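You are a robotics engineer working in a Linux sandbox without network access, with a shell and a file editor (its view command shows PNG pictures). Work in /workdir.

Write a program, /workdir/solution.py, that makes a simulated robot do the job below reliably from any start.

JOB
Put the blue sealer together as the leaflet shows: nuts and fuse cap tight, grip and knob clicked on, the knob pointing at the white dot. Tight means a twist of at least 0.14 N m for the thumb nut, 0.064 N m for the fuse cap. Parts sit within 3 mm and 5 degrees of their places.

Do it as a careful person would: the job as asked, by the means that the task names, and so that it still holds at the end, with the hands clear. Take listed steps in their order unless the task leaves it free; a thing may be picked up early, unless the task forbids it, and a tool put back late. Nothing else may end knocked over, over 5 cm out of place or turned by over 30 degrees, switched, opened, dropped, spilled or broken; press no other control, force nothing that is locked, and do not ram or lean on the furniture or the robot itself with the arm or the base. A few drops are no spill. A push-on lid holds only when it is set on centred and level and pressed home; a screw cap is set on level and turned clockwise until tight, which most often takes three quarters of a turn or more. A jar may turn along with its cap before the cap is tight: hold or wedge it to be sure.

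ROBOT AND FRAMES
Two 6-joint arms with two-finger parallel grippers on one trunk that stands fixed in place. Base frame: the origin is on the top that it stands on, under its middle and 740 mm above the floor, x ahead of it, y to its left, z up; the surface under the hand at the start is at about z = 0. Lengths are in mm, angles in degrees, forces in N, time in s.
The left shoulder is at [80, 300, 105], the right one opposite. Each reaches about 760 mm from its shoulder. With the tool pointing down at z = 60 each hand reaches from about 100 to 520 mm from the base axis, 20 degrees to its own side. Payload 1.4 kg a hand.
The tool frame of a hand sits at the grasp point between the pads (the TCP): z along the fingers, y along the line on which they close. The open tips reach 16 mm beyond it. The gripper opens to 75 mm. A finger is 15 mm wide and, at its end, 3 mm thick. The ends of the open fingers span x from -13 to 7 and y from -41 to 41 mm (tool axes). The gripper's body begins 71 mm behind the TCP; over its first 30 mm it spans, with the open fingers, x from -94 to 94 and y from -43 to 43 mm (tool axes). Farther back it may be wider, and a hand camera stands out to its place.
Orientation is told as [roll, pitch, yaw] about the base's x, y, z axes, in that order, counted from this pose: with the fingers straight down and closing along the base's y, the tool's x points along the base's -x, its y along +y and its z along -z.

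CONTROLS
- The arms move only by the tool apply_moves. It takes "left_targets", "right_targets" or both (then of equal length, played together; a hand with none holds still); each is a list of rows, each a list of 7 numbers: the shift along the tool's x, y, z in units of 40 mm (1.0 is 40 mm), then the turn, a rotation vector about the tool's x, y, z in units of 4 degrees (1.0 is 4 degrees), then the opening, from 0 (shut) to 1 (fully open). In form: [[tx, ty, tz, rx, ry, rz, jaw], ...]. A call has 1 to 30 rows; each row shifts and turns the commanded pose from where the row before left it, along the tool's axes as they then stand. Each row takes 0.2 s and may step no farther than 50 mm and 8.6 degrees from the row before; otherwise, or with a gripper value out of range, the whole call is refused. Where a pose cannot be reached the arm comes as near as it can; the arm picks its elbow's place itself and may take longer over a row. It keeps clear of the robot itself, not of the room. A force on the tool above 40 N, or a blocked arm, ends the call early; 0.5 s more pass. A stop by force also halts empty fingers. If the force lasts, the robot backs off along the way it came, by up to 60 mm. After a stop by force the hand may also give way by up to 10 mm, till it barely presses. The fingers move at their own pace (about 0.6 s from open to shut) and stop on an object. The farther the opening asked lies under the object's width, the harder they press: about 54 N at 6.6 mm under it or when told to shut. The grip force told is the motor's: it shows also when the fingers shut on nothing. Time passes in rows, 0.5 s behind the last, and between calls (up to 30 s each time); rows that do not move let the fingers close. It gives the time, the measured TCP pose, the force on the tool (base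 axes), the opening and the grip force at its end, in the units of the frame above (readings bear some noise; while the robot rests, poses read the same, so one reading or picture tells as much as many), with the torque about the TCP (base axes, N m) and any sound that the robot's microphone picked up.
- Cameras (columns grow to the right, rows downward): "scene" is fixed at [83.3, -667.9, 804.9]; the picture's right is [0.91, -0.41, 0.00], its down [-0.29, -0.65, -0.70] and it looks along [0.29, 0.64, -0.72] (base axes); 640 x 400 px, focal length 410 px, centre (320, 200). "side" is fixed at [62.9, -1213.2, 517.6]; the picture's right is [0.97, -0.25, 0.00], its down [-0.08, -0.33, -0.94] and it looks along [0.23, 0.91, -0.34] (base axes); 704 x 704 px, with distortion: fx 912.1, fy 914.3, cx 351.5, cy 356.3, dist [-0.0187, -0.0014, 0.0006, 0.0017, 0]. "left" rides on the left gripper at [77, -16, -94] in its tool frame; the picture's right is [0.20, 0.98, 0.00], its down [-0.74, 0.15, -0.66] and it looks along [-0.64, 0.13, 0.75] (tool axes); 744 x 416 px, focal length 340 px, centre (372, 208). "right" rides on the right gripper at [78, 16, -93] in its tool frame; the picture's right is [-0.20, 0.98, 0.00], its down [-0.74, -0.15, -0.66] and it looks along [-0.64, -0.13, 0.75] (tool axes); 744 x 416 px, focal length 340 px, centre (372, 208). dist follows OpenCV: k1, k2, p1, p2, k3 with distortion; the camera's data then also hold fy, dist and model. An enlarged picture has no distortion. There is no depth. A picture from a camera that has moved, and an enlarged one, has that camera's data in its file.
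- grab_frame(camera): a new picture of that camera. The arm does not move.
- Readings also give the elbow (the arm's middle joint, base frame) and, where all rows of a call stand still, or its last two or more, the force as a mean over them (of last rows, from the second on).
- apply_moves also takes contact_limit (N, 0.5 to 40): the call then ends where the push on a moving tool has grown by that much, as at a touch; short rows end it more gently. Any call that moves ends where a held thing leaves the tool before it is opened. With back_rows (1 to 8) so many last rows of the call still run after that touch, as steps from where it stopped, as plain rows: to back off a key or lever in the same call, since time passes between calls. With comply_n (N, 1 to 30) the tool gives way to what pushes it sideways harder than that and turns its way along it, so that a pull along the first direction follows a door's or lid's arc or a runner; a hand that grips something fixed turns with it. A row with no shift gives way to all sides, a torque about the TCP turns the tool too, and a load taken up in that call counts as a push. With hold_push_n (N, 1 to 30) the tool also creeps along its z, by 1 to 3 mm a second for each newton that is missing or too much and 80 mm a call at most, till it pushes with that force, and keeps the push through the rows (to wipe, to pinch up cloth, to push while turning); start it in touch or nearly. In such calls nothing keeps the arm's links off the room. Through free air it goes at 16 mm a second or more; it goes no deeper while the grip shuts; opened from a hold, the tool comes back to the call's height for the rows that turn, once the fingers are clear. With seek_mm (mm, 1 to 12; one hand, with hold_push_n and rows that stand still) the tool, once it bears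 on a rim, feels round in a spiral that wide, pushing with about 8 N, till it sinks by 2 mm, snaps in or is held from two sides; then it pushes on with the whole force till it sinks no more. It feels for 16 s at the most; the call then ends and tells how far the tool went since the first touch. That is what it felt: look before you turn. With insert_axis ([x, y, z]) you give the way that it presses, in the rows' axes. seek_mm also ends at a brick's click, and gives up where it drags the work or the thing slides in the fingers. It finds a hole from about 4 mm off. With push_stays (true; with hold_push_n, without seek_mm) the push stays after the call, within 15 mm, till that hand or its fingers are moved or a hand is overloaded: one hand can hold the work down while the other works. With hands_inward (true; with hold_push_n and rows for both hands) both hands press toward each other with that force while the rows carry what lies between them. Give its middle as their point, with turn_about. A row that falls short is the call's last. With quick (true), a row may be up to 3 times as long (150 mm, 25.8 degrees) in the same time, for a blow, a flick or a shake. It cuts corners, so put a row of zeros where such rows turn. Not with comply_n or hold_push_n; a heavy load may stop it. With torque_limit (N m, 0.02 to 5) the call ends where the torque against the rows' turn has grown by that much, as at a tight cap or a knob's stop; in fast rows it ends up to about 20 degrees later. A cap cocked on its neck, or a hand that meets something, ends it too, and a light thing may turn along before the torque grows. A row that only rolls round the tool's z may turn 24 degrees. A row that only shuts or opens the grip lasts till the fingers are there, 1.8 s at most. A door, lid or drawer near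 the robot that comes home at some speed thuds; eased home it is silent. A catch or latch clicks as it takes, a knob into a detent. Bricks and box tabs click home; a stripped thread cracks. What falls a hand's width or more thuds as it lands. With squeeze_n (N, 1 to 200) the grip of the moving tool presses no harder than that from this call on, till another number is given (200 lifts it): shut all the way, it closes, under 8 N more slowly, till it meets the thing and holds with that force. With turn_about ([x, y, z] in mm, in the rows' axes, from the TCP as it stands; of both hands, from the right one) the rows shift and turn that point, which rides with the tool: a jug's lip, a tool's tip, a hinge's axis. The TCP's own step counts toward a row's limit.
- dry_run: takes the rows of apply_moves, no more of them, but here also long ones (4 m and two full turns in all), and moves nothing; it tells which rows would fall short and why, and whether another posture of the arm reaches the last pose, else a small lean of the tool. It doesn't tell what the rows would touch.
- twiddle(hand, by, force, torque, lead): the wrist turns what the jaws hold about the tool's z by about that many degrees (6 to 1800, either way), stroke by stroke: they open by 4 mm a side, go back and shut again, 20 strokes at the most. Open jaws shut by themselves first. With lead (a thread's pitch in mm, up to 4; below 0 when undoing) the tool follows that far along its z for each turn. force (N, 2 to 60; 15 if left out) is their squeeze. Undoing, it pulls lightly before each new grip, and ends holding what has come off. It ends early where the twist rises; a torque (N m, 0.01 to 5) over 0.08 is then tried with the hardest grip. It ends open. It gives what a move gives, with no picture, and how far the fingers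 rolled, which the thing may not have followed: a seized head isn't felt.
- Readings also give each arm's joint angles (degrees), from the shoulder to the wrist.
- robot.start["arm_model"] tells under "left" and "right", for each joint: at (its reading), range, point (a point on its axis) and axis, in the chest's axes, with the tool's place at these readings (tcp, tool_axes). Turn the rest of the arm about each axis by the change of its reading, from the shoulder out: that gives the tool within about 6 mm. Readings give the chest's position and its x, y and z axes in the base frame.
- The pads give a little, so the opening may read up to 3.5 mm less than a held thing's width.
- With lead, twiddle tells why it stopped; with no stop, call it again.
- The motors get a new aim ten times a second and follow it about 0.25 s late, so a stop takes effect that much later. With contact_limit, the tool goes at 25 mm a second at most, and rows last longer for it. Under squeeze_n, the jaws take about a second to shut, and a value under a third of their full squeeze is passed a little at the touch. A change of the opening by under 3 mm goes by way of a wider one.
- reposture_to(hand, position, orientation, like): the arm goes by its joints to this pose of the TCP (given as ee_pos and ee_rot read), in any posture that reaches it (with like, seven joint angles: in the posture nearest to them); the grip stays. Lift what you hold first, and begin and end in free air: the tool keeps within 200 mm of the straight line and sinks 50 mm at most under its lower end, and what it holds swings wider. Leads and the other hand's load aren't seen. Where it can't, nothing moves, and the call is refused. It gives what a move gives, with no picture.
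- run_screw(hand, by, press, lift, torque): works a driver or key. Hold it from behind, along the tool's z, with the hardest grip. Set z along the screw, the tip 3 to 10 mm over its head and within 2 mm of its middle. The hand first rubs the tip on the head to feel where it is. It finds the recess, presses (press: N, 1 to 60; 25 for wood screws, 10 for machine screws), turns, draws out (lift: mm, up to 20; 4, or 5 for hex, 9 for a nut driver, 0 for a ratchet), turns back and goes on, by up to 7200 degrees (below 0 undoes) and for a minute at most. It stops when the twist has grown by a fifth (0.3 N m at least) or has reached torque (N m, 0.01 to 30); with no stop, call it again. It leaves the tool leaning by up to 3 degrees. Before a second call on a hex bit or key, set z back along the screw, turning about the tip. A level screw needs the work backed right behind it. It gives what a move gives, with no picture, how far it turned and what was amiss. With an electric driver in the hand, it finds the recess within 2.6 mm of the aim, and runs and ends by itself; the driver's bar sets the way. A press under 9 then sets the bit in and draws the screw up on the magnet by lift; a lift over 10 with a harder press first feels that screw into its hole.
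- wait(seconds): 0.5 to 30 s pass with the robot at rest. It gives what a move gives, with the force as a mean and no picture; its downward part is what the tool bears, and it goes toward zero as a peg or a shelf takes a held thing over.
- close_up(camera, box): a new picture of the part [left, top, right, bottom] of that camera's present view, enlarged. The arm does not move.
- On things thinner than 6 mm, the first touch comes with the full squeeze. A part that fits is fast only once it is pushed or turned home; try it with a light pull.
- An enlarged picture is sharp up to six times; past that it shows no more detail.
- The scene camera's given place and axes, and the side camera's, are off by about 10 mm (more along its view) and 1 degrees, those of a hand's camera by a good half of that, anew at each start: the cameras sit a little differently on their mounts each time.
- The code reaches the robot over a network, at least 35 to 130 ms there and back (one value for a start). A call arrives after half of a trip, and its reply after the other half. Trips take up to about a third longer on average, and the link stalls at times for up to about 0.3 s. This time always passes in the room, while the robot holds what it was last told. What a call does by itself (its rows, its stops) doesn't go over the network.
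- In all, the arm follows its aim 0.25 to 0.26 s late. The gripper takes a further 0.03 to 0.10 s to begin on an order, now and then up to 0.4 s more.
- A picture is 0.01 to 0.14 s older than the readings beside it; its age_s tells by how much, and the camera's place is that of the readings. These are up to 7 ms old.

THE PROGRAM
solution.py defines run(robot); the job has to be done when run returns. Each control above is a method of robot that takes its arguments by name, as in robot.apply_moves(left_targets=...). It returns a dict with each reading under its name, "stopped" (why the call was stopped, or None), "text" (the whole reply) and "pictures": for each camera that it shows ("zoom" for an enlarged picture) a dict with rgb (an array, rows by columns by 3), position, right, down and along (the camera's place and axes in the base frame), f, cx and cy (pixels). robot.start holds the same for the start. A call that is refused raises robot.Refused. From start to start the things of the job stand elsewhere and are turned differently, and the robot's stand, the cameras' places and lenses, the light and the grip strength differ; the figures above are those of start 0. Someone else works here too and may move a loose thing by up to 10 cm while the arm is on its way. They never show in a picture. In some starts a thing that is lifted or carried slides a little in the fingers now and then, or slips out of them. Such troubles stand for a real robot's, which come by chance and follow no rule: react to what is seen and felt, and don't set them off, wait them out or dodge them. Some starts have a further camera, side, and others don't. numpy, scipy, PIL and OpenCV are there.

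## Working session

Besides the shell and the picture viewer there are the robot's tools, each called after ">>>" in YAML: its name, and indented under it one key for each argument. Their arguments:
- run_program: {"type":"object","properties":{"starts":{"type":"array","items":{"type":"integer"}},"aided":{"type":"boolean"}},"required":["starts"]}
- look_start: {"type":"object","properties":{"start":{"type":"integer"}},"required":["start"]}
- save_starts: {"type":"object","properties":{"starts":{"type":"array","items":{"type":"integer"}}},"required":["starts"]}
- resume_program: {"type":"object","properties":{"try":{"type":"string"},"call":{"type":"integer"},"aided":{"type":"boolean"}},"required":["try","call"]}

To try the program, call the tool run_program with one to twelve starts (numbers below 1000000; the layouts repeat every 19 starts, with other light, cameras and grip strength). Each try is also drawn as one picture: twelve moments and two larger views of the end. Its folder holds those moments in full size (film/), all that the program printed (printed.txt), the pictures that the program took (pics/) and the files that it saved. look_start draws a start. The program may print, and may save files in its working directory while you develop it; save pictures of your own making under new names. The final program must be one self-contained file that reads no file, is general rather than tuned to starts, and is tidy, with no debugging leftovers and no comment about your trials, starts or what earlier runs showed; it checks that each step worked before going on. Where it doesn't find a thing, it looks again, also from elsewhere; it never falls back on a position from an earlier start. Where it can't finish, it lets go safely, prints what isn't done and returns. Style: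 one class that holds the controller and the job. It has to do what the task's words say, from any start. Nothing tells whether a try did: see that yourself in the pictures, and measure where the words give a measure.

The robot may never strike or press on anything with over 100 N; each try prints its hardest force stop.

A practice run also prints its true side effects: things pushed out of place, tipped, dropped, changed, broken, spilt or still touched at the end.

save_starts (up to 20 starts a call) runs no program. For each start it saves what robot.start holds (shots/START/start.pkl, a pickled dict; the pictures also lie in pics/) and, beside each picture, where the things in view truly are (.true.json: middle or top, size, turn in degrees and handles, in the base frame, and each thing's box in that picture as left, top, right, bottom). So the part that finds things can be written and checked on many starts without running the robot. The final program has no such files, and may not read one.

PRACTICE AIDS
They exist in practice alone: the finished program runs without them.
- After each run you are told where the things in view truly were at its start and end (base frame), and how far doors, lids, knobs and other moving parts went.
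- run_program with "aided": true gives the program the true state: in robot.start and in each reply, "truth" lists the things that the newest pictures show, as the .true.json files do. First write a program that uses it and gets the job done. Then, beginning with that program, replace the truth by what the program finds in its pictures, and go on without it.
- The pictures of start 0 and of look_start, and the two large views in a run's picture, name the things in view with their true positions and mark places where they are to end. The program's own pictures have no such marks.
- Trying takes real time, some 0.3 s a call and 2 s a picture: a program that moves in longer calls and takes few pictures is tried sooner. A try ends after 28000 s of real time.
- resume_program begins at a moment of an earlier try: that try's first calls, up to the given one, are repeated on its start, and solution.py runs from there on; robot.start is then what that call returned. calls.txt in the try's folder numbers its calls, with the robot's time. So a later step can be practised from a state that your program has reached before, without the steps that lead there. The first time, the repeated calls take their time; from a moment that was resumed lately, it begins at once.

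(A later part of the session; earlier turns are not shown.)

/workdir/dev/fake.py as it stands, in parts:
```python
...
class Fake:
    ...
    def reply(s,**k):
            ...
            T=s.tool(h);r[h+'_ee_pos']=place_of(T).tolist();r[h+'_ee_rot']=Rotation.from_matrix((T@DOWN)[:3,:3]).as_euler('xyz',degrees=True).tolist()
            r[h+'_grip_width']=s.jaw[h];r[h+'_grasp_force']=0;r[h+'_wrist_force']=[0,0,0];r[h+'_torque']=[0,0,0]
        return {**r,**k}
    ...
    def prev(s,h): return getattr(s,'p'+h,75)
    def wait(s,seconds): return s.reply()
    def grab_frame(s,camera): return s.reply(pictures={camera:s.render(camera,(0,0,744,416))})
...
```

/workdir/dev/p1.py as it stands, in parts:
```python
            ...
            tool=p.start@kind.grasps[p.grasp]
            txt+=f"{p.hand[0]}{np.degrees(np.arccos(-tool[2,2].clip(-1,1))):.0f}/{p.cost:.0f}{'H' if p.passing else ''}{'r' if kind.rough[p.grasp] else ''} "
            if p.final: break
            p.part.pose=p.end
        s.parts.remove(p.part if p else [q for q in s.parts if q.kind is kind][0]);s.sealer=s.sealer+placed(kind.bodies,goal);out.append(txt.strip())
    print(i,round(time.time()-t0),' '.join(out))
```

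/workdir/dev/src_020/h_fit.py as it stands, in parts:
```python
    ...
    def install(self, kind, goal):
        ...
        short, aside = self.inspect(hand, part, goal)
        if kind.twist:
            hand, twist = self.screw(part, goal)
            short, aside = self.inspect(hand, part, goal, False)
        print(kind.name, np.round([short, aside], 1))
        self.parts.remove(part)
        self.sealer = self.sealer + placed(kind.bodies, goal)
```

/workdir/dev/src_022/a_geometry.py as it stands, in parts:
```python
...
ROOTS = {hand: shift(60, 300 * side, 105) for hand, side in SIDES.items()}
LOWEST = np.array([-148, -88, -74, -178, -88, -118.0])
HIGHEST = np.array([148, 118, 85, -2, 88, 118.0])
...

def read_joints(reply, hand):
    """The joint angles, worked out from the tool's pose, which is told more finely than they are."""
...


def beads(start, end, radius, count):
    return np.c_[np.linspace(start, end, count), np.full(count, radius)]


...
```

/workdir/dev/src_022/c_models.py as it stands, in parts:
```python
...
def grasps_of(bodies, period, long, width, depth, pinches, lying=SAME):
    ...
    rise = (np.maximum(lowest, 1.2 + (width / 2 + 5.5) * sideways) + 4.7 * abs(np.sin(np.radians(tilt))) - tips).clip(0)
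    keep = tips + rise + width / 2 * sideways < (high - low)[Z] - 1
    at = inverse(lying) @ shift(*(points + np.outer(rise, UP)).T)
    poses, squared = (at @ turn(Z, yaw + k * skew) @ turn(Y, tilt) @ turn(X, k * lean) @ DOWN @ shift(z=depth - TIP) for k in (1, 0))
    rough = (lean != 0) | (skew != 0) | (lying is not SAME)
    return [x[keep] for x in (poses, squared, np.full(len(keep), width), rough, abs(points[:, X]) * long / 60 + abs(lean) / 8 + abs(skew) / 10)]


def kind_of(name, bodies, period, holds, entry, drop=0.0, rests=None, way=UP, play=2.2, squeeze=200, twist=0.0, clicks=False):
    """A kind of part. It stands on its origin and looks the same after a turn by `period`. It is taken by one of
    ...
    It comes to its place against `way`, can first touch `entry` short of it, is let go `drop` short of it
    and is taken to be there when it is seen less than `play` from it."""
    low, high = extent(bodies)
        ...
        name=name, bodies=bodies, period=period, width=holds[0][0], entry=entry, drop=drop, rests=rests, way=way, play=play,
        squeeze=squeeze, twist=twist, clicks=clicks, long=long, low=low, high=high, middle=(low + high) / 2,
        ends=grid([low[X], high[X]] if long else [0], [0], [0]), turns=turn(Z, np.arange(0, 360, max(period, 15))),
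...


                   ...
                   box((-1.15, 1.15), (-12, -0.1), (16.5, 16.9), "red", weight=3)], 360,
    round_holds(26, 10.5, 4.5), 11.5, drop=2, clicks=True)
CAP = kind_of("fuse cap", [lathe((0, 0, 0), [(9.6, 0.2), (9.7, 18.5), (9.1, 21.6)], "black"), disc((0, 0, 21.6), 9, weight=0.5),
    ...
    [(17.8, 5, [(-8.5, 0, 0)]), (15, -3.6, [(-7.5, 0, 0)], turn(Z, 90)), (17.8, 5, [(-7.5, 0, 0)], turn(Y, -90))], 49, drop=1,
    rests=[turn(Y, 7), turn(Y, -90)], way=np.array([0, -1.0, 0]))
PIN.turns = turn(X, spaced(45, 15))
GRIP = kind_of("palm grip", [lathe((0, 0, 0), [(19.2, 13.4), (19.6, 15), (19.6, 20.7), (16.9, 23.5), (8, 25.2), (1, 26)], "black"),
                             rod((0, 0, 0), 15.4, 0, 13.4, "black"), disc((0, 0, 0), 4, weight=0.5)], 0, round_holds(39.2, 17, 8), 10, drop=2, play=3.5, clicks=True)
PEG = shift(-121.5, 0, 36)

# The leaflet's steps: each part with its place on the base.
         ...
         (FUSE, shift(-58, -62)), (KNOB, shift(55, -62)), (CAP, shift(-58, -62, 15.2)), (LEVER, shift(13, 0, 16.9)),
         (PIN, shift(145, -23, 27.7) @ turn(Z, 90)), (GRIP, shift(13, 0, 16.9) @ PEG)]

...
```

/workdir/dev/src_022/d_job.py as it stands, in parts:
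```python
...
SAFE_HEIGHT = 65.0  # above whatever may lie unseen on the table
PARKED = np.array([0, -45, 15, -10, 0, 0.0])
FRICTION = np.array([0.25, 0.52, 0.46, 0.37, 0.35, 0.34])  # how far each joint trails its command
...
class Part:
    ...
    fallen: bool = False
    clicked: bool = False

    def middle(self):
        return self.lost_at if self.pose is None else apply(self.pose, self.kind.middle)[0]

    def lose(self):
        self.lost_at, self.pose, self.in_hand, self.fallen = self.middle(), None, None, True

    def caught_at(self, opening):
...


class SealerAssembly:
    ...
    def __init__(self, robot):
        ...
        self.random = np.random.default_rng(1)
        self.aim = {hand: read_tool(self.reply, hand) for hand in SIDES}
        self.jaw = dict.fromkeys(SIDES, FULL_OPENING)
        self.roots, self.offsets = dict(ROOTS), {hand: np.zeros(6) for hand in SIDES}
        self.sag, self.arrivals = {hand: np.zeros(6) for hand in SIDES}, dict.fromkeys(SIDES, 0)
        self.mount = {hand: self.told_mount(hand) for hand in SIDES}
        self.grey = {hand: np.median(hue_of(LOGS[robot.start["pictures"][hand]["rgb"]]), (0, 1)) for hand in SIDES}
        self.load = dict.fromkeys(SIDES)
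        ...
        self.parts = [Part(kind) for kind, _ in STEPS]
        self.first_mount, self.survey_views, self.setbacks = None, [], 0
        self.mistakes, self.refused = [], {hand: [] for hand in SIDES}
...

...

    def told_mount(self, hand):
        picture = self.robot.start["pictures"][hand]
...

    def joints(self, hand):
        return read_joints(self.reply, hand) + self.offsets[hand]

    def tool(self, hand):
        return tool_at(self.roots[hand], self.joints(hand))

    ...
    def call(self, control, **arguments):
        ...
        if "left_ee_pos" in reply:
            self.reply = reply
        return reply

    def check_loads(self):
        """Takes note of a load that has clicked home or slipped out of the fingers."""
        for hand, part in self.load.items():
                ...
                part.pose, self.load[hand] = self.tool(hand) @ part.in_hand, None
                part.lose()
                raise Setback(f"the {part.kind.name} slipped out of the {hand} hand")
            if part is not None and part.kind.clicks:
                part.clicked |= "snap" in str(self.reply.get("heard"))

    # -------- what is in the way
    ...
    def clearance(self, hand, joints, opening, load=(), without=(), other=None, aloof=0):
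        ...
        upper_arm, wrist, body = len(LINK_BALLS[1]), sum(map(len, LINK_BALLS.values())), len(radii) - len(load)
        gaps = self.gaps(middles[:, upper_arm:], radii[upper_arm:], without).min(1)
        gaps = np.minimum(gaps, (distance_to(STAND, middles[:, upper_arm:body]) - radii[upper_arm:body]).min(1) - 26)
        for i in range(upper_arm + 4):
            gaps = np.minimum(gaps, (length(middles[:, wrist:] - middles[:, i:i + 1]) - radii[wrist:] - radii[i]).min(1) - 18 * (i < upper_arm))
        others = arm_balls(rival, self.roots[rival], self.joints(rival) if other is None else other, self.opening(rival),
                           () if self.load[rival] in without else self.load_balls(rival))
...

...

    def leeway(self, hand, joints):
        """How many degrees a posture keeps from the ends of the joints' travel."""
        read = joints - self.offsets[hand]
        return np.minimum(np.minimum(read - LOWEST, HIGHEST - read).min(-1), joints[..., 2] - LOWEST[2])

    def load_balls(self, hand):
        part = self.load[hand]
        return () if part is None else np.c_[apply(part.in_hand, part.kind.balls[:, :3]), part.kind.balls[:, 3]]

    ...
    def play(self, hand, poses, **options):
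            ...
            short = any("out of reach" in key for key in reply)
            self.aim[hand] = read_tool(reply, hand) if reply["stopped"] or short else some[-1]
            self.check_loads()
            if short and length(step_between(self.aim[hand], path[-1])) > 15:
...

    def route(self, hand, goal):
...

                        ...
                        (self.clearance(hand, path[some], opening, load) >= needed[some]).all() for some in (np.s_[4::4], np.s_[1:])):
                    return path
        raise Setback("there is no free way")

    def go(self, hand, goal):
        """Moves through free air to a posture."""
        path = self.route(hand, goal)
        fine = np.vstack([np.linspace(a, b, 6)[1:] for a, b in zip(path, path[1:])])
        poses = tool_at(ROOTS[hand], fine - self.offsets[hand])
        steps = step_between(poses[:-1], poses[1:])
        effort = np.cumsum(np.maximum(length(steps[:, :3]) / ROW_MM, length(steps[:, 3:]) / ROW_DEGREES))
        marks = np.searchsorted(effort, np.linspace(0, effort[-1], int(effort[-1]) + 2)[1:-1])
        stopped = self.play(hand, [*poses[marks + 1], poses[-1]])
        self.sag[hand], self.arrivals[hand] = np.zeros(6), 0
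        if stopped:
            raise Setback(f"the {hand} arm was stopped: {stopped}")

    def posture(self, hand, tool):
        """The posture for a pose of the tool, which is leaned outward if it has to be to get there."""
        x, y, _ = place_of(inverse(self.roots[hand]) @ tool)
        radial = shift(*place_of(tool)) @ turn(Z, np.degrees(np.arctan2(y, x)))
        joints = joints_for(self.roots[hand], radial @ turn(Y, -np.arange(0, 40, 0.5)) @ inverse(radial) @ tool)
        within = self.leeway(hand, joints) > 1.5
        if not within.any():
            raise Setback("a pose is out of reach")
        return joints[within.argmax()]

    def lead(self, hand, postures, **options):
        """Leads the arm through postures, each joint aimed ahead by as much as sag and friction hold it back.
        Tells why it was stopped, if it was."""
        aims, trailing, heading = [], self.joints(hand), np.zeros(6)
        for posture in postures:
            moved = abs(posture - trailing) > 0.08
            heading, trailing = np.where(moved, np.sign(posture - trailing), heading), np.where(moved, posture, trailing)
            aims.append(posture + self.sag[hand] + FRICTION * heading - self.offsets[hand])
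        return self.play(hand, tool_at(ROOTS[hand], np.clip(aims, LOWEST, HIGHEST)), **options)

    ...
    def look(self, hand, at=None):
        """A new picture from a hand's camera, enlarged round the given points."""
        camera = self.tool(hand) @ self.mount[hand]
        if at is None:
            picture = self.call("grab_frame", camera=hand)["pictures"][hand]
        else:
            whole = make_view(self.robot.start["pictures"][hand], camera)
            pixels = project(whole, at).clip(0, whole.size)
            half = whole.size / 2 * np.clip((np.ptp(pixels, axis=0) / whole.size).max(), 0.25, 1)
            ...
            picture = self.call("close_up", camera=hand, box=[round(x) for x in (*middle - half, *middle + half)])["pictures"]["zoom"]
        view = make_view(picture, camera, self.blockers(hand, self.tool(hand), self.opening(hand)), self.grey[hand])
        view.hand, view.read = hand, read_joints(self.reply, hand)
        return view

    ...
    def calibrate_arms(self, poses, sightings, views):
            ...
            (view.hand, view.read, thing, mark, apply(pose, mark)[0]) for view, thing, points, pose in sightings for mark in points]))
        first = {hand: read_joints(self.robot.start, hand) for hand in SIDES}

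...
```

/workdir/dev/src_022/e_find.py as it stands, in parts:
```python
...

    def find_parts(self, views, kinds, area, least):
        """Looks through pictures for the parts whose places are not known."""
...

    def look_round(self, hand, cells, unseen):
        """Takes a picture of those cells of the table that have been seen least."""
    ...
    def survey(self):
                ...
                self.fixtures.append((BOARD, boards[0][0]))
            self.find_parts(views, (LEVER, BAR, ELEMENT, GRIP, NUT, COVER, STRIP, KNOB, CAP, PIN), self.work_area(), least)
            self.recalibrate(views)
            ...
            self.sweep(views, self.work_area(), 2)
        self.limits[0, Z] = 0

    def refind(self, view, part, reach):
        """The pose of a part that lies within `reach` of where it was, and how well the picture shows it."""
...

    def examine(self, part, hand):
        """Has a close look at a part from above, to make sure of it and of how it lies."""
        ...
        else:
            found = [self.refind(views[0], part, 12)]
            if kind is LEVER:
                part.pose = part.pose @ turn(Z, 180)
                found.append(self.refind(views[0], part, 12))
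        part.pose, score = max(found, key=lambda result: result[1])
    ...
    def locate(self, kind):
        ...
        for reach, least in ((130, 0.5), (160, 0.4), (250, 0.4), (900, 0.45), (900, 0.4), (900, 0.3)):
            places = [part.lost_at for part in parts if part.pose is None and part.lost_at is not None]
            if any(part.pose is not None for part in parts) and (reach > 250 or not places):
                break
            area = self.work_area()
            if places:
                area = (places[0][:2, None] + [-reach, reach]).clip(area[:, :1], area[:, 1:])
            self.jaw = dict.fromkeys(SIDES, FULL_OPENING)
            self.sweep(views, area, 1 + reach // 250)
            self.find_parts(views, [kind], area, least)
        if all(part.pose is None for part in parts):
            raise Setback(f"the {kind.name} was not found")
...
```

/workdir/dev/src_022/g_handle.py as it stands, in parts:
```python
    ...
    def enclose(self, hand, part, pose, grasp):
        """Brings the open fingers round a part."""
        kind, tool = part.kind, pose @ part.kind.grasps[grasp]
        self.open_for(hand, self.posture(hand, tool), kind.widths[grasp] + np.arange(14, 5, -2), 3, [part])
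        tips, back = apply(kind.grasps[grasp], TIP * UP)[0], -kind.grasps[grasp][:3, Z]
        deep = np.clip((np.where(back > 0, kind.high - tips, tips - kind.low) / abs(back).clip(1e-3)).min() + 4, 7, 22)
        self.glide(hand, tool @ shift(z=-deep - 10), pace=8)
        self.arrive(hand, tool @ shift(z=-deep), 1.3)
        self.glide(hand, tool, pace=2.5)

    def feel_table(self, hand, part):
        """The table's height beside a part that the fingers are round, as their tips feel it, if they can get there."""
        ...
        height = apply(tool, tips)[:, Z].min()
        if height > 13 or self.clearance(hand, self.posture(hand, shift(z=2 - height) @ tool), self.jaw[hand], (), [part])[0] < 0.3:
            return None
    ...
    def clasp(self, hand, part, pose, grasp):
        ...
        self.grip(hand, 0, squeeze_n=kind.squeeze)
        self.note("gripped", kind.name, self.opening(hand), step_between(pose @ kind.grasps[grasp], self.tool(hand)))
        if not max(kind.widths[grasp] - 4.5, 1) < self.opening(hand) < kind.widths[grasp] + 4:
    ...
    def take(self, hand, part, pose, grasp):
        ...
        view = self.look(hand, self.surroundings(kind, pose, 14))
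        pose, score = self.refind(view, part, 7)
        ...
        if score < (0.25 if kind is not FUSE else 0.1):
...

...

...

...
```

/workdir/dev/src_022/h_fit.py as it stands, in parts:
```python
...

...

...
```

```bash
cd /workdir/dev; export OMP_NUM_THREADS=1; cat > /tmp/e.py <<'E'
import sys; sys.path.insert(0,'/workdir/dev')
from ed import *
edit('a_geometry.py',
 ("LOWEST = np.array([-148, -88, -74,", "LOWEST = np.array([-148, -88, -68,"),
 (between('a_geometry.py','def read_joints','def beads'), '''def read_camera(picture):
    camera = shift(*picture["position"])
    camera[:3, :3] = Rotation.from_matrix(np.transpose([picture[axis] for axis in ("right", "down", "along")])).as_matrix()
    return camera


'''))
edit('c_models.py',
 ('''    rough = (lean != 0) | (skew != 0) | (lying is not SAME)
    return [x[keep] for x in (poses, squared, np.full(len(keep), width), rough, abs(points[:, X]) * long / 60 + abs(lean) / 8 + abs(skew) / 10)]
''','''    rough = (lean != 0) | (skew != 0) | (lying is not SAME)
    awkward = abs(points[:, X]) * long / 60 + abs(lean) / 8 + abs(skew) / 10 + (4 - overlap).clip(0) + 6 * (depth < 0)
    return [x[keep] for x in (poses, squared, np.full(len(keep), width), rough, awkward)]
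'''),
 ("    keep = tips + rise + width / 2 * sideways < (high - low)[Z] - 1\n","    overlap = (high - low)[Z] - tips - rise - width / 2 * sideways\n    keep = overlap > 1\n"),
 ("squeeze=200, twist=0.0, clicks=False):","squeeze=200, twist=0.0, clicks=False, pushes=0):"),
 ('''    and is taken to be there when it is seen less than `play` from it."""''','''    and is taken to be there when it is seen less than `play` from it and has clicked or had its `pushes`."""'''),
 ("twist=twist, clicks=clicks, long=long,","twist=twist, clicks=clicks, pushes=pushes, long=long,"),
 ("11.5, drop=2, clicks=True)","11.5, drop=2, clicks=True, pushes=4)"),
 ("way=np.array([0, -1.0, 0]))","way=np.array([0, -1.0, 0]), play=4, pushes=1)"),
 ("0, round_holds(39.2, 17, 8), 10, drop=2, play=3.5, clicks=True)","0,\n               round_holds(39.2, 17, 8), 10, drop=2, play=3, clicks=True, pushes=4)"),
 ("PEG = shift(-121.5, 0, 36)\n","PEG, HINGE = shift(-121.5, 0, 36), shift(145, -23, 27.7) @ turn(Z, 90)\n"),
 ("(PIN, shift(145, -23, 27.7) @ turn(Z, 90)), (GRIP,","(PIN, HINGE), (GRIP,"))
edit('d_job.py',
 ("PARKED = np.array([0, -45, 15, -10, 0, 0.0])","PARKED = np.array([0, -40, 18, -14, 0, 0.0])"),
 ('''    clicked: bool = False
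''','''    clicked: bool = False
    pushes: int = 0
'''),
 ('''    def lose(self):
        self.lost_at, self.pose, self.in_hand, self.fallen = self.middle(), None, None, True
''','''    def lose(self, fallen=True):
        self.lost_at, self.pose, self.in_hand, self.fallen = self.middle(), None, None, self.fallen or fallen
'''),
 ('''        self.aim = {hand: read_tool(self.reply, hand) for hand in SIDES}
''','''        self.read = {hand: read_tool(self.reply, hand) for hand in SIDES}
        self.aim, self.aimless = dict(self.read), set(SIDES)
'''),
 ('''        self.mount = {hand: self.told_mount(hand) for hand in SIDES}
''','''        self.told_mount = {hand: inverse(self.read[hand]) @ read_camera(robot.start["pictures"][hand]) for hand in SIDES}
        self.mount = dict(self.told_mount)
'''),
 ("self.first_mount, self.survey_views, self.setbacks = None, [], 0","self.first_mount, self.survey_views, self.first_places, self.setbacks = None, [], [], 0"),
 (between('d_job.py','    def told_mount','    def tool(self'),'''    def joints(self, hand):
        """The true joint angles, worked out from the tool's pose, which is told more finely than they are."""
        return joints_for(ROOTS[hand], self.read[hand]) + self.offsets[hand]

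'''),
 ('''            self.reply = reply
        return reply
''','''            self.reply, self.read = reply, {hand: read_tool(reply, hand) for hand in SIDES}
        for part in self.parts[:1]:
            part.clicked |= part.kind.clicks and "snap" in str(reply.get("heard"))
        return reply
'''),
 ('"""Takes note of a load that has clicked home or slipped out of the fingers."""','"""Takes note of a load that has slipped out of the fingers."""'),
 ('''            if part is not None and part.kind.clicks:
                part.clicked |= "snap" in str(self.reply.get("heard"))
''',''),
 ('''        gaps = self.gaps(middles[:, upper_arm:], radii[upper_arm:], without).min(1)
        gaps = np.minimum(gaps, (distance_to(STAND, middles[:, upper_arm:body]) - radii[upper_arm:body]).min(1) - 26)
''','''        gaps = self.gaps(middles[:, upper_arm:], radii[upper_arm:], without).min(1)
        gaps = np.minimum(gaps, self.limits[1, Y] - middles[:, upper_arm - 1:upper_arm + 1, Y].max(1) - radii[upper_arm - 1] - 22)
        for bodies, some, margin in ((STAND, np.s_[upper_arm:body], 26), (STAND[:1], np.s_[wrist:body], 44)):
            gaps = np.minimum(gaps, (distance_to(bodies, middles[:, some]) - radii[some]).min(1) - margin)
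'''),
 (between('d_job.py','    def leeway','    def load_balls'),'''    def leeway(self, hand, joints):
        """How many degrees a posture keeps from the ends of the joints' travel, or from having the wrist over the shoulder."""
        read = joints - self.offsets[hand]
        shoulder, elbow, wrist = np.moveaxis(np.radians(read[..., 1:4].cumsum(-1)), -1, 0)
        out = 20 + 264 * np.sin(shoulder) + 245 * np.cos(elbow) + 60 * np.sin(elbow) - 74 * np.sin(wrist)
        return np.min([np.minimum(read - LOWEST, HIGHEST - read).min(-1), joints[..., 2] - LOWEST[2], (out - 45) / 5], 0)

'''),
 ('''            self.aim[hand] = read_tool(reply, hand) if reply["stopped"] or short else some[-1]
''','''            self.aim[hand] = some[-1]
            if reply["stopped"] or short:
                self.aim[hand] = self.read[hand]
                self.aimless.add(hand)
'''),
 ('''                    return path
        raise Setback("there is no free way")

    def go(self, hand, goal):
        """Moves through free air to a posture."""
''','''                    return path
        return self.detour(hand, np.array([start, goal]), opening, load)

    def detour(self, hand, ends, opening, load):
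        """A way into or out of a narrow place, from trees of postures that grow from both its ends till they meet."""
        def room(path):
            return np.c_[self.clearance(hand, path, opening, load), self.leeway(hand, path), self.height(hand, path, load)]

        least, trees = room(ends) - [2, 0.5, 3], [[end[None]] for end in ends]
        for count in range(300):
            target = (ends[count % 2] + PARKED) / 2 + self.random.normal(size=6) * 25
            for tree in (trees[count % 2], trees[1 - count % 2]):
                path = min(tree, key=lambda path: length(path[-1] - target))
                leg = np.linspace(path[-1], target, int(abs(target - path[-1]).max() / 2) + 2)[1:]
                needed = (least + abs(leg[:, None] - ends).max(2, keepdims=True) * [0.3, 0.1, 1]).min(1).clip(None, [8, 2.5, SAFE_HEIGHT - 3])
                tree.append(np.vstack([path, leg[:np.append((room(leg) >= needed).all(1), False).argmin()]]))
                target = tree[-1][-1]
            if np.array_equal(trees[0][-1][-1], trees[1][-1][-1]):
                return np.vstack([trees[0][-1], trees[1][-1][-2::-1]])
        raise Setback("there is no free way")

    def take_aim(self, hand):
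        """Aims an arm anew at where it is: after a stop, its commanded pose is known only roughly."""
        position, orientation, like = (self.reply[hand + key] for key in ("_ee_pos", "_ee_rot", "_joint angles"))
        aim = read_tool(self.reply, hand)
        with suppress(Setback):
            if not self.call("reposture_to", hand=hand, position=position, orientation=orientation, like=like)["stopped"]:
                self.aim[hand] = aim
                self.aimless.remove(hand)

    def go(self, hand, goal):
        """Moves through free air to a posture."""
        if hand in self.aimless:
            self.take_aim(hand)
'''),
 ('''        camera = self.tool(hand) @ self.mount[hand]
        if at is None:''','''        if at is None:'''),
 ('''make_view(self.robot.start["pictures"][hand], camera)
            pixels''','''make_view(self.robot.start["pictures"][hand], self.tool(hand) @ self.mount[hand])
            pixels'''),
 ('''        view = make_view(picture, camera, self.blockers(hand, self.tool(hand), self.opening(hand)), self.grey[hand])
        view.hand, view.read = hand, read_joints(self.reply, hand)
''','''        self.read[hand] = read_camera(picture) @ inverse(self.told_mount[hand])
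        tool = self.tool(hand)
        view = make_view(picture, tool @ self.mount[hand], self.blockers(hand, tool, self.opening(hand)), self.grey[hand])
        view.hand, view.read = hand, self.joints(hand) - self.offsets[hand]
'''),
 ("first = {hand: read_joints(self.robot.start, hand) for hand in SIDES}","first = {hand: joints_for(ROOTS[hand], read_tool(self.robot.start, hand)) for hand in SIDES}"),
)
edit('e_find.py',
 (between('e_find.py','    def find_parts','    def look_round'),'''    def familiar(self, kind, pose):
        """How much a place looked like a part even before anything was moved, though none was found there."""
        if any(other is kind and length(apply(pose, kind.middle)[0] - place) < 25 + kind.high[X] for other, place in self.first_places):
            return 0
        views = best_views(self.survey_views, kind.bodies, pose, 2)
        return max([0.25] + [self.refind(view, Part(kind, pose), [7])[1] for view in views]) - 0.25

    def vacant(self, kind, pose):
        """Whether a part could lie there: no known thing is in the way and no like part is fitted there."""
        fitted = [apply(self.base @ goal, kind.middle)[0] for other, goal in STEPS[:-len(self.parts)] if other is kind]
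        room = self.gaps(apply(pose, kind.balls[[0, -1] if kind is ELEMENT else slice(None), :3]), 0, floor=False).min()
        return room > (-2 if self.first_places else 2) and all(length(apply(pose, kind.middle)[0] - place) > 22 for place in fitted)

    def find_parts(self, views, kinds, area, least, moved=False):
        """Looks through pictures for the parts whose places are not known, and which may be known to have `moved`."""
        for kind in kinds:
            missing = [part for part in self.parts if part.kind is kind and part.pose is None and part.in_hand is None]
            if not missing:
                continue
            seen, fallen = self.screened(views), any(part.fallen for part in missing)
            levels = [(0, area)]
            if self.board is not None and (fallen or kind in (PIN, ELEMENT, FUSE)):
                levels.append((14 if kind is ELEMENT else 8, np.transpose(extent(BOARD, self.board))[:2]))
            if fallen:
                levels += [(level, np.transpose(extent(BASE, self.base))[:2] + [-margin, margin])
                           for level, margin in [(BASE_HEIGHT, 15), (BASE_HEIGHT + 14, 15)] + [(BASE_HEIGHT / 2, 70)] * kind.long]
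            found = [result for rest in kind.rests[:None if fallen else 1] for level, where in levels
                     for result in self.spot(seen, kind.bodies, shift(z=level) @ rest, kind.period if abs(rest[Z, Z]) > 0.9 else 360, where)]
            found = [(pose, score - 0.15 * min(self.doubts(kind, pose), 2) - np.interp(self.base[Y, 3] - pose[Y, 3], [415, 455], [0, 0.2]))
                     for pose, score in found if self.vacant(kind, pose)]
            found = [(pose, score - (self.familiar(kind, pose) if moved else 0)) for pose, score in found if score > least]
            for pose, score in sorted(found, key=lambda result: -result[1]):
                self.note(kind.name, place_of(pose), score, pose[Z, :3])
                if missing and score > least and self.vacant(kind, pose):
                    missing.pop().pose = pose

'''),
 ('''        self.limits[0, Z] = 0
''','''        self.limits[0, Z] = 0
        self.first_places = [(part.kind, part.middle()) for part in self.parts if part.pose is not None]
'''),
 (between('e_find.py','    def refind','    def examine'),'''    def refind(self, view, part, reaches):
        """The pose of a part that lies near where it was, and how well the picture shows it. While that is poor,
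        the search goes on with the next of its `reaches`."""
        kind, best = part.kind, (part.pose, -np.inf)
        view, = self.screened([view], [part])
        pixel = fineness(view, part.pose)
        for reach in reaches:
            pose = part.pose
            for size in (reach / 6, reach / 18):
                shifts, turns = grid(spaced(6.1 * size, size), spaced(6.1 * size, size), [0]), np.outer(spaced(4.1 * size * kind.long, size), UP)
                pose = jostled([view], kind, pose, 0.6 * size * pixel, shifts, turns)[0]
            pose = pointed(view, pose) if kind is KNOB and pose[Z, Z] > 0.9 else pose
            pose = fit([view], kind.bodies, pose, (3, 3, 0.3, 0.4, 0.4, 4), max(4, 1.2 * pixel), axes=SAME)[0]
            score = likeness(view, kind.bodies, pose)
            best = (pose, score) if score > best[1] + 0.15 else best
            if best[1] > 0.65:
                break
        return best

'''),
 ("found = [self.refind(views[0], part, 12)]","found = [self.refind(views[0], part, [12, 24])]"),
 ("found.append(self.refind(views[0], part, 12))","found.append(self.refind(views[0], part, [12, 24]))"),
 ('''            part.lose()
        return part.pose is not None''','''            part.lose(fallen=False)
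        return part.pose is not None'''),
 ('''            self.find_parts(views, [kind], area, least)
''','''            lost = [part for part in parts if part.pose is None and part.lost_at is not None]
            self.find_parts(views, [kind], area, least, any(reach <= 250 or part.grasp is not None for part in lost))
            for part in lost:
                part.fallen |= part.pose is None
'''),
 ('''            places = [part.lost_at for part in parts if part.pose is None and part.lost_at is not None]
            if any(part.pose is not None for part in parts) and (reach > 250 or not places):
                break
            area = self.work_area()
            if places:
                area = (places[0][:2, None] + [-reach, reach]).clip(area[:, :1], area[:, 1:])
''','''            lost = [part for part in parts if part.pose is None and part.lost_at is not None]
            if any(part.pose is not None for part in parts) and (reach > 250 or not lost):
                break
            area = self.work_area()
            if lost:
                area = (lost[0].lost_at[:2, None] + [-reach, reach]).clip(area[:, :1], area[:, 1:])
'''),
 ('''            lost = [part for part in parts if part.pose is None and part.lost_at is not None]
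            self.find_parts(''','''            self.find_parts('''),
)
edit('f_plan.py',
 ("SimpleNamespace(cost=total[best], part=part,","SimpleNamespace(cost=total[best], risk=costs[best], part=part,"),
 ('''                        cost=passing.cost + 6, part=part, hand=hand, grasp=passing.grasp, start=poses[passing.grasp], passing=passing,
                        end=ends[passing.second], final=np.isfinite(onward[passing.second]) and part not in unsure))''',
  '''                        cost=passing.cost + 6, risk=costs[passing.grasp], part=part, hand=hand, grasp=passing.grasp, start=poses[passing.grasp],
                        end=ends[passing.second], final=np.isfinite(onward[passing.second]) and part not in unsure, passing=passing))'''))
edit('g_handle.py',
 ("    def feel_table(self, hand, part):","    def feel_table(self, hand):"),
 ("self.jaw[hand], (), [part])[0] < 0.3:","self.jaw[hand])[0] < 0.3:"),
 ("self.feel_table(hand, part) if","self.feel_table(hand) if"),
 ('''        kind = part.kind
        self.grip(hand, 0, squeeze_n=kind.squeeze)
''','''        kind, tool = part.kind, pose @ part.kind.grasps[grasp]
        if length(place_of(tool) - place_of(self.tool(hand))) > 8:
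            self.refused[hand].append(self.posture(hand, tool))
            raise Setback(f"the fingers did not get round the {kind.name}")
        self.grip(hand, 0, squeeze_n=kind.squeeze)
'''),
 ("step_between(pose @ kind.grasps[grasp], self.tool(hand)))","step_between(tool, self.tool(hand)))"),
 ('''                part.lose()
            raise Setback(f"the {kind.name} was not caught")''','''                part.lose(fallen=not kind.long)
            raise Setback(f"the {kind.name} was not caught")'''),
 ("pose, score = self.refind(view, part, 7)\n","pose, score = self.refind(view, part, [7, 18])\n"),
 ("if score < (0.25 if kind is not FUSE else 0.1):","if score < (0.12 if kind in (FUSE, ELEMENT) else 0.25) - 0.03 * self.setbacks:"),
 ('''unless that is hidden in its hole, and tells''','''unless that is deep in its place, and tells'''),
 ("if kind in (FUSE, PIN) and sunk > 6:","if kind in (FUSE, PIN, GRIP) and sunk > 6 - 2 * (kind is GRIP):"),
 (between('g_handle.py','    def rub(','    def fetch'),'''    def rub(self, part, spots, moves):
        """Brings the shut fingertips down to the handiest of some spots on or beside a part, and through moves from there."""
        yaw, tilt, lean = grid(np.arange(0, 360, 30), spaced(50, 10), spaced(45, 15)).T
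        tools = shift(*spots.T)[:, None] @ turn(Z, yaw) @ turn(Y, tilt) @ turn(X, lean) @ DOWN @ shift(z=-TIP)
        on_top = moves[0][Z] < -5
        lifts = np.array([0 * UP, moves[-1] * (1, 1, 0) * on_top, 22 * UP]) + 3 * UP
        costs = {hand: self.rate(hand, tools, np.arange(len(spots))[:, None] / 2, 0, lifts, part if on_top else None) for hand in SIDES}
        hand = min(SIDES, key=lambda hand: costs[hand].min())
        if not np.isfinite(costs[hand]).any():
            raise Setback(f"the {part.kind.name} can't be reached")
        tool = tools[np.unravel_index(costs[hand].argmin(), costs[hand].shape)]
        self.park(OTHER[hand])
        self.jaw[hand] = FULL_OPENING / 2
        self.go(hand, self.posture(hand, shift(z=25) @ tool @ shift(z=-20)))
        before, on_base, points = part.pose, inverse(self.base) @ part.pose, self.surroundings(part.kind, part.pose, 14)
        if part.middle()[Z] > BASE_HEIGHT:
            self.observe(hand, points, False)
            part.pose = self.base @ on_base
        else:
            part.pose = self.refind(self.look(hand, points), part, [7, 18])[0]
        tool = part.pose @ inverse(before) @ tool
        self.note("rub", part.kind.name, hand, costs[hand].min(), -tool[2, 2], step_between(before, part.pose))
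        self.jaw[hand] = 0
        self.glide(hand, shift(z=22) @ tool, pace=8)
        self.arrive(hand, shift(z=15) @ tool, 1.3)
        self.glide(hand, *shift(*np.transpose(moves)) @ tool, pace=2.5)
        self.note("rubbed", step_between(tool, self.tool(hand)), np.array(self.reply[hand + "_wrist_force"]))
        self.glide(hand, self.tool(hand) if on_top else tool)
        self.glide(hand, shift(z=30) @ self.tool(hand), pace=6)

    def drag(self, part):
        """Slides a part that is hard to take toward where there is more room and the reach is shorter."""
        kind, (far, angle) = part.kind, grid([55, 95], np.arange(16) * np.pi / 8).T
        moves = np.c_[far * np.cos(angle), far * np.sin(angle), 0 * far]
        points = apply(part.pose, kind.balls[:, :3]) + np.multiply.outer([0.2, 0.45, 0.7, 1], moves)[:, :, None]
        room = self.gaps(points, 0, [part], floor=False).min(2).clip(None, 50).sum(0)
        reach = np.min([abs(length(part.middle() + moves - place_of(root)) - 300).clip(130) for root in self.roots.values()], 0)
        move = moves[(room - reach / 2 - far / 8 + self.random.random(len(far)) * 8 * self.setbacks).argmax()]
        spots = apply(part.pose, kind.middle + np.outer([0, -0.3, 0.3, -0.6, 0.6][:1 + 4 * kind.long], (kind.high - kind.middle) * (1, 0, 0)))
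        self.note("drag", kind.name, part.middle(), move)
        self.rub(part, spots + (extent(kind.bodies[:1], part.pose)[1][Z] - part.middle()[Z]) * UP, np.array([0 * move, move]) - 10 * UP)
        part.pose = shift(*move) @ part.pose
        part.lose(fallen=not kind.long)

'''),
 ('''        for _ in range(7):
            parts = self.locate(kind) if part is None or part.pose is None else [part]
            plan = self.plan(parts, goal)
''','''        for attempt in range(7):
            parts = self.locate(kind) if part is None or part.pose is None else [part]
            parts = [part for part in parts if part.middle()[Z] > BASE_HEIGHT / 2] or parts
            plan = self.plan(parts, goal)
'''),
 ('''            if plan is None:
                self.drag(part)
''','''            draggable = kind.long and extent(kind.bodies, part.pose)[0][Z] < 4 and attempt < 3
            if plan is None or draggable and plan.risk > (5, 3.5, np.inf)[self.setbacks % 3]:
                self.drag(part)
'''),
 ("plan.passing is not None, -(plan.start @ kind.grasps[plan.grasp])[2, 2], kind.rough[plan.grasp])","plan.passing is not None, -(plan.start @ kind.grasps[plan.grasp])[2, 2], kind.rough[plan.grasp], plan.risk)"),
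)
edit('h_fit.py',
 ("if kind in (BAR, COVER, LEVER) and aside > 1.1:","if kind in (COVER, LEVER) and aside > 1.1:"),
 ('''            radial = shift(*place_of(axis)) @ turn(Z, np.degrees(np.arctan2(y, x)))
            for outward, tilt in grid([0, 5, 10, 15], [0, -10, 10, -20, 20, -30, 30]):
                tools = radial @ turn(Y, -outward)''','''            radial = shift(*place_of(axis)) @ turn(Z, np.degrees(np.arctan2(y, x)))
            for rise, outward, tilt in grid([0, 1.5], [0, 5, 10, 15], [0, -10, 10, -20, 20, -30, 30]):
                tools = radial @ shift(z=rise) @ turn(Y, -outward)'''),
 ("width + 10, (), self.parts, PARKED) > 0\n","width + 10, (), self.parts, PARKED) > 1.8 - self.setbacks / 2\n"),
 ("(1 + (outward / 8) ** 2 + (tilt / 20) ** 2), hand","(1 + rise / 5 + (outward / 7) ** 2 + (tilt / 20) ** 2), hand"),
 ('''            lift = max(0.0, lift - at * 7.5 / 360 * 0.8)
            self.grip(hand, kind.width + 11)
            if stopped and "torque" in stopped:
''','''            lift, stiff = max(0.0, lift - at * 7.5 / 360 * 0.8), "torque" in str(stopped) or self.reply[hand + "_torque"][Z] > 0.12
            self.grip(hand, kind.width + 11)
            if stiff:
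'''),
 ("return (part.clicked or not kind.clicks or self.setbacks > 2) and short","return (part.clicked or part.pushes >= kind.pushes) and short"),
 ("np.vstack([move + np.c_[size * np.cos(angle), size * np.sin(angle), 0 * size], move]))\n",
  '''np.vstack([0 * move, move + np.c_[size * np.cos(angle), size * np.sin(angle), 0 * size], move]) - 7 * UP)

    def push_home(self, part, goal):
        """Pushes a part that is nearly in its place with the shut fingertips: the pin on its head, others from above."""
        kind = part.kind
        if kind is PIN:
            head, way = apply(self.base @ goal, [(kind.low[X], 0, -3)]), self.base[:3, :3] @ kind.way
            gap = max(self.misses(kind, part.pose, goal)[0], 0) + 12
            self.rub(part, head + gap * way, np.outer([0, -gap - 6], way))
        else:
            self.rub(part, apply(part.pose, [kind.high * UP]), np.outer([-10, -25 - 5 * part.pushes], UP))
        part.pushes += 1

    def set_in(self, kind, goal, part):
        """Fetches a part, brings it into its place and lets it go. Tells the part and the hand."""
        hand, end = self.fetch(kind, goal, part)
        part = self.load[hand]
        self.insert(hand, end)
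        if kind.clicks:
            self.press(hand, end)
        if kind is GRIP and part.clicked:
            end = shift(y=-goal[Y, 3]) @ end
            if self.held_misses(hand, end)[1] > 1.5:
                self.line_up(hand, end, 1)
        self.let_go(hand)
        return part, hand
'''),
 (between('h_fit.py','''        if not self.sits(part, goal):
            if kind is STRIP''','''        if kind.twist and self.inspect'''),'''        if not self.sits(part, goal):
            hand, begun = None, self.setbacks % 3 and part is not None and part.pose is not None
            if begun and kind is STRIP:
                self.rub_in(part, goal)
            elif not (begun and kind.pushes and not part.clicked and self.at_place(kind, part.middle(), place)):
                part, hand = self.set_in(kind, place, part)
            if kind.pushes and not part.clicked:
                self.push_home(part, place)
                hand = None
            self.inspect(hand or self.gather(kind, self.base @ goal), part, goal)
            if not self.sits(part, goal):
                raise Setback(f"the {kind.name} does not sit right")
        if kind is GRIP:
            self.push_home(Part(PIN, self.base @ HINGE), HINGE)
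'''),
)
E
python /tmp/e.py && cat >> util_extra.py <<'E'
E
rm util_extra.py; grep -q "def read_joints" u.py || sed -i 's/^def campose(p):/def read_joints(r,h): return joints_for(ROOTS[h],read_tool(r,h))\ndef campose(p):/' u.py
sed -i 's/^from u import start$/from u import start,read_joints/; s/return dict(rgb=cv2.GaussianBlur(im,(0,0),.7).astype(np.uint8),f=f,cx=cx,cy=cy)/return dict(rgb=cv2.GaussianBlur(im,(0,0),.7).astype(np.uint8),f=f,cx=cx,cy=cy,position=cam[:3,3],right=cam[:3,0],down=cam[:3,1],along=cam[:3,2])/' fake.py
python - <<'E'
s=open('/workdir/dev/fake.py').read()
if 'reposture_to' not in s:
    s=s.replace("    def wait(s,seconds)","    def reposture_to(s,hand,position,orientation,like):\n        s.aim[hand]=read_tool({hand+'_ee_pos':position,hand+'_ee_rot':orientation},hand);return s.reply()\n    def wait(s,seconds)").replace("r[h+'_grip_width']=s.jaw[h];","r[h+'_joint angles']=[0]*7;r[h+'_grip_width']=s.jaw[h];")
    open('/workdir/dev/fake.py','w').write(s)
s=open('/workdir/dev/p1.py').read()
s=s.replace("/{p.cost:.0f}{'H'","/{p.cost:.0f}{'(%.1f)'%p.risk if p.risk>3.4 else ''}{'H'").replace("        s.parts.remove(p.part if p","""        if kind.twist:
            try:
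                h,t=s.strokes(s.base@goal@shift(z=kind.high[2]-3.5),kind.width);txt+=f"S{len(t)}/{np.degrees(np.arccos(-t[:,2,2].clip(-1,1))).max():.0f}"
            except Setback: txt+='NOSTROKE'
        s.parts.remove(p.part if p""")
open('/workdir/dev/p1.py','w').write(s)
E
sh mk.sh drops.py x9.py; (python p1.py 0 1 2 3 4 5 6 7 8 9 > /tmp/p1a.txt 2>&1 & python p1.py 10 11 12 13 14 15 16 17 18 > /tmp/p1b.txt 2>&1; wait); cat /tmp/p1a.txt /tmp/p1b.txt
```

```text
0 51 bar:l0/2 element:l0/2 nut:r10/1 S31/10 nut:l20/2 S33/0 cover:l10/2 strip:r10/4 strip:r20/10 l0/3 nut:r10/2 S31/10 nut:r10/1 S33/0 fuse:l0/1 knob:r0/1 cap:r10/2 S33/0 arm:r20/8r l10/1 pin:l13/4 grip:r0/3 l10/1
1 30 bar:l0/2 element:l10/2 nut:l10/1 S27/10 nut:l10/1 S33/0 cover:l10/2 strip:l10/5 strip:r30/13(4.1)r l10/3 nut:l10/1 S31/10 nut:l10/1 S33/0 fuse:l10/2 knob:r20/2 cap:l0/1 S33/0 arm:l10/1 pin:l27/6(3.6) grip:l20/3
2 49 bar:l20/7 element:l10/2 nut:r10/1 S29/10 nut:l10/1 S33/0 cover:l10/2 strip:r10/5 strip:r10/4 nut:r20/2 S31/5 nut:r10/2 S31/0 fuse:l0/1 knob:r0/1 cap:r20/3 S33/0 arm:l10/2 pin:l26/10r l13/4 grip:r0/3 l10/1
3 26 bar:l0/2 element:l10/2 nut:l10/1 S33/0 nut:l10/1 S31/0 cover:l10/2 strip:l10/4 strip:l20/6 nut:l10/1 S31/0 nut:l10/2 S33/0 fuse:l10/2 knob:l0/1 cap:l0/1 S33/0 arm:l0/1 pin:l33/6 grip:l40/7(3.6)
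4 44 bar:l0/3 element:l10/2 nut:r10/1 S31/15 nut:l0/1 S33/0 cover:l10/2 strip:r20/6 strip:r10/4 nut:r20/3 S31/5 nut:FAILS31/0 fuse:l0/1 knob:r0/1 cap:l10/2 S33/0 arm:l10/2 pin:r21/13(4.6)r r13/4 grip:r0/3 l10/1
5 24 bar:l10/4 element:l10/2 nut:l10/1 S31/10 nut:l10/1 S33/0 cover:l20/3 strip:l10/4 strip:r10/7 l0/3 nut:l0/1 S31/0 nut:l0/1 S33/0 fuse:l0/1 knob:l20/3 cap:l0/1 S33/0 arm:l10/2 pin:l15/8 l13/4 grip:l10/1
6 36 bar:l20/6 element:l10/3 nut:r10/1 S23/10 nut:l10/1 S29/10 cover:l10/2 strip:r10/6 strip:r20/10r l10/3 nut:l20/2 S18/15 nut:r10/2 S31/15 fuse:l10/1 knob:r0/1 cap:r20/2 S33/0 arm:l20/3 pin:l3/6 r13/4 grip:l20/3
7 44 bar:l10/4 element:l10/2 nut:r10/1 S31/15 nut:l20/2 S31/0 cover:l10/8r l10/2 strip:r10/6 strip:r10/5 nut:l30/4 S21/20 nut:r20/2 S31/5 fuse:l0/1 knob:r10/1 cap:r20/2 S33/0 arm:r0/4 l20/2 pin:l27/10 l13/4 grip:l20/3
8 26 bar:l0/2 element:l0/2 nut:l10/1 S31/0 nut:l10/1 S33/0 cover:l14/8r l0/1 strip:l0/4 strip:r20/8 l0/3 nut:l10/1 S31/0 nut:l0/2 S33/0 fuse:l10/2 knob:l20/4 cap:l10/1 S33/0 arm:l0/1 pin:l13/4 grip:l10/1
9 27 bar:l0/2 element:l0/2 nut:l0/1 S33/0 nut:l0/1 S33/0 cover:l0/2 strip:l0/3 strip:FAIL nut:l0/1 S33/0 nut:l0/0 S33/0 fuse:l10/2 knob:l0/1 cap:l30/4 S33/0 arm:l0/1 pin:l7/8r l13/4 grip:l10/1
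10 30 bar:l0/2 element:l0/2 nut:l10/1 S33/0 nut:l0/1 S33/0 cover:l20/4 strip:l10/3 strip:r10/6 l0/3 nut:l0/1 S33/0 nut:l0/1 S33/0 fuse:l0/1 knob:l10/1 cap:l0/1 S33/0 arm:l0/1 pin:l7/7 r13/4 grip:l40/8(4.7)
11 24 bar:l0/2 element:l10/2 nut:l10/1 S33/0 nut:l10/1 S31/10 cover:l20/4 strip:l10/4 strip:r30/11 l0/3 nut:l0/1 S31/0 nut:l10/1 S33/0 fuse:l10/2 knob:l0/1 cap:l0/1 S33/0 arm:l0/1 pin:l3/7 l13/4 grip:l10/2
12 35 bar:l10/4 element:l10/2 nut:l10/1 S31/0 nut:l10/1 S33/0 cover:l0/1 strip:l0/4 strip:r0/6 l0/3 nut:l0/1 S31/0 nut:l0/1 S33/0 fuse:l0/1 knob:l0/1 cap:l0/1 S33/0 arm:l22/7r l0/1 pin:l13/4 grip:l30/4
13 43 bar:l0/2 element:l0/1 nut:l10/1 S31/10 nut:l0/1 S33/0 cover:l10/2 strip:l10/6 strip:r20/6 nut:l0/1 S33/0 nut:l10/1 S33/0 fuse:l0/1 knob:r20/2 cap:l20/2 S33/0 arm:r10/5r l10/1 pin:l13/5 grip:l0/2
14 43 bar:l0/2 element:l0/1 nut:r10/1 S29/10 nut:l10/1 S33/0 cover:l0/2 strip:r20/5 strip:r10/8 l0/3 nut:l20/2 S31/0 nut:r10/2 S33/0 fuse:l0/1 knob:r10/1 cap:r30/4 S33/0 arm:l10/1 pin:l13/4 grip:r0/3 l10/1
15 22 bar:l0/2 element:l0/1 nut:l10/1 S31/10 nut:l10/1 S33/0 cover:l10/3 strip:l10/4 strip:r20/10r l0/3 nut:l0/1 S31/0 nut:l0/1 S33/0 fuse:l0/1 knob:l10/1 cap:l0/2 S33/0 arm:l10/2 pin:l36/8(4.1) grip:l10/1
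16 27 bar:l0/2 element:l10/2 nut:l10/1 S33/0 nut:l10/1 S31/10 cover:l10/2 strip:l0/3 strip:l0/4 nut:l0/1 S31/10 nut:l0/1 S33/0 fuse:l0/1 knob:l0/1 cap:l0/1 S33/0 arm:l10/6r l0/1 pin:l13/30(4.5)r l23/9 l13/4 grip:l10/1
17 34 bar:l10/6 element:l10/2 nut:l10/1 S27/10 nut:l0/1 S33/0 cover:l10/2 strip:r0/6 l0/3 strip:r10/6 l0/3 nut:l0/1 S31/0 nut:l30/3 S33/0 fuse:l0/1 knob:r20/2 cap:l20/2 S33/0 arm:l10/2 pin:l3/6 r13/4 grip:l10/2
18 39 bar:l0/3 element:l10/2 nut:r10/1 S31/15 nut:l10/1 S33/0 cover:l10/2 strip:r0/6 l10/4 strip:r10/4 nut:l10/1 S19/10 nut:r20/2 S31/5 fuse:l0/1 knob:r0/1 cap:r20/2 S33/0 arm:l10/2 pin:l3/6 r13/4 grip:r14/5r l10/1
```

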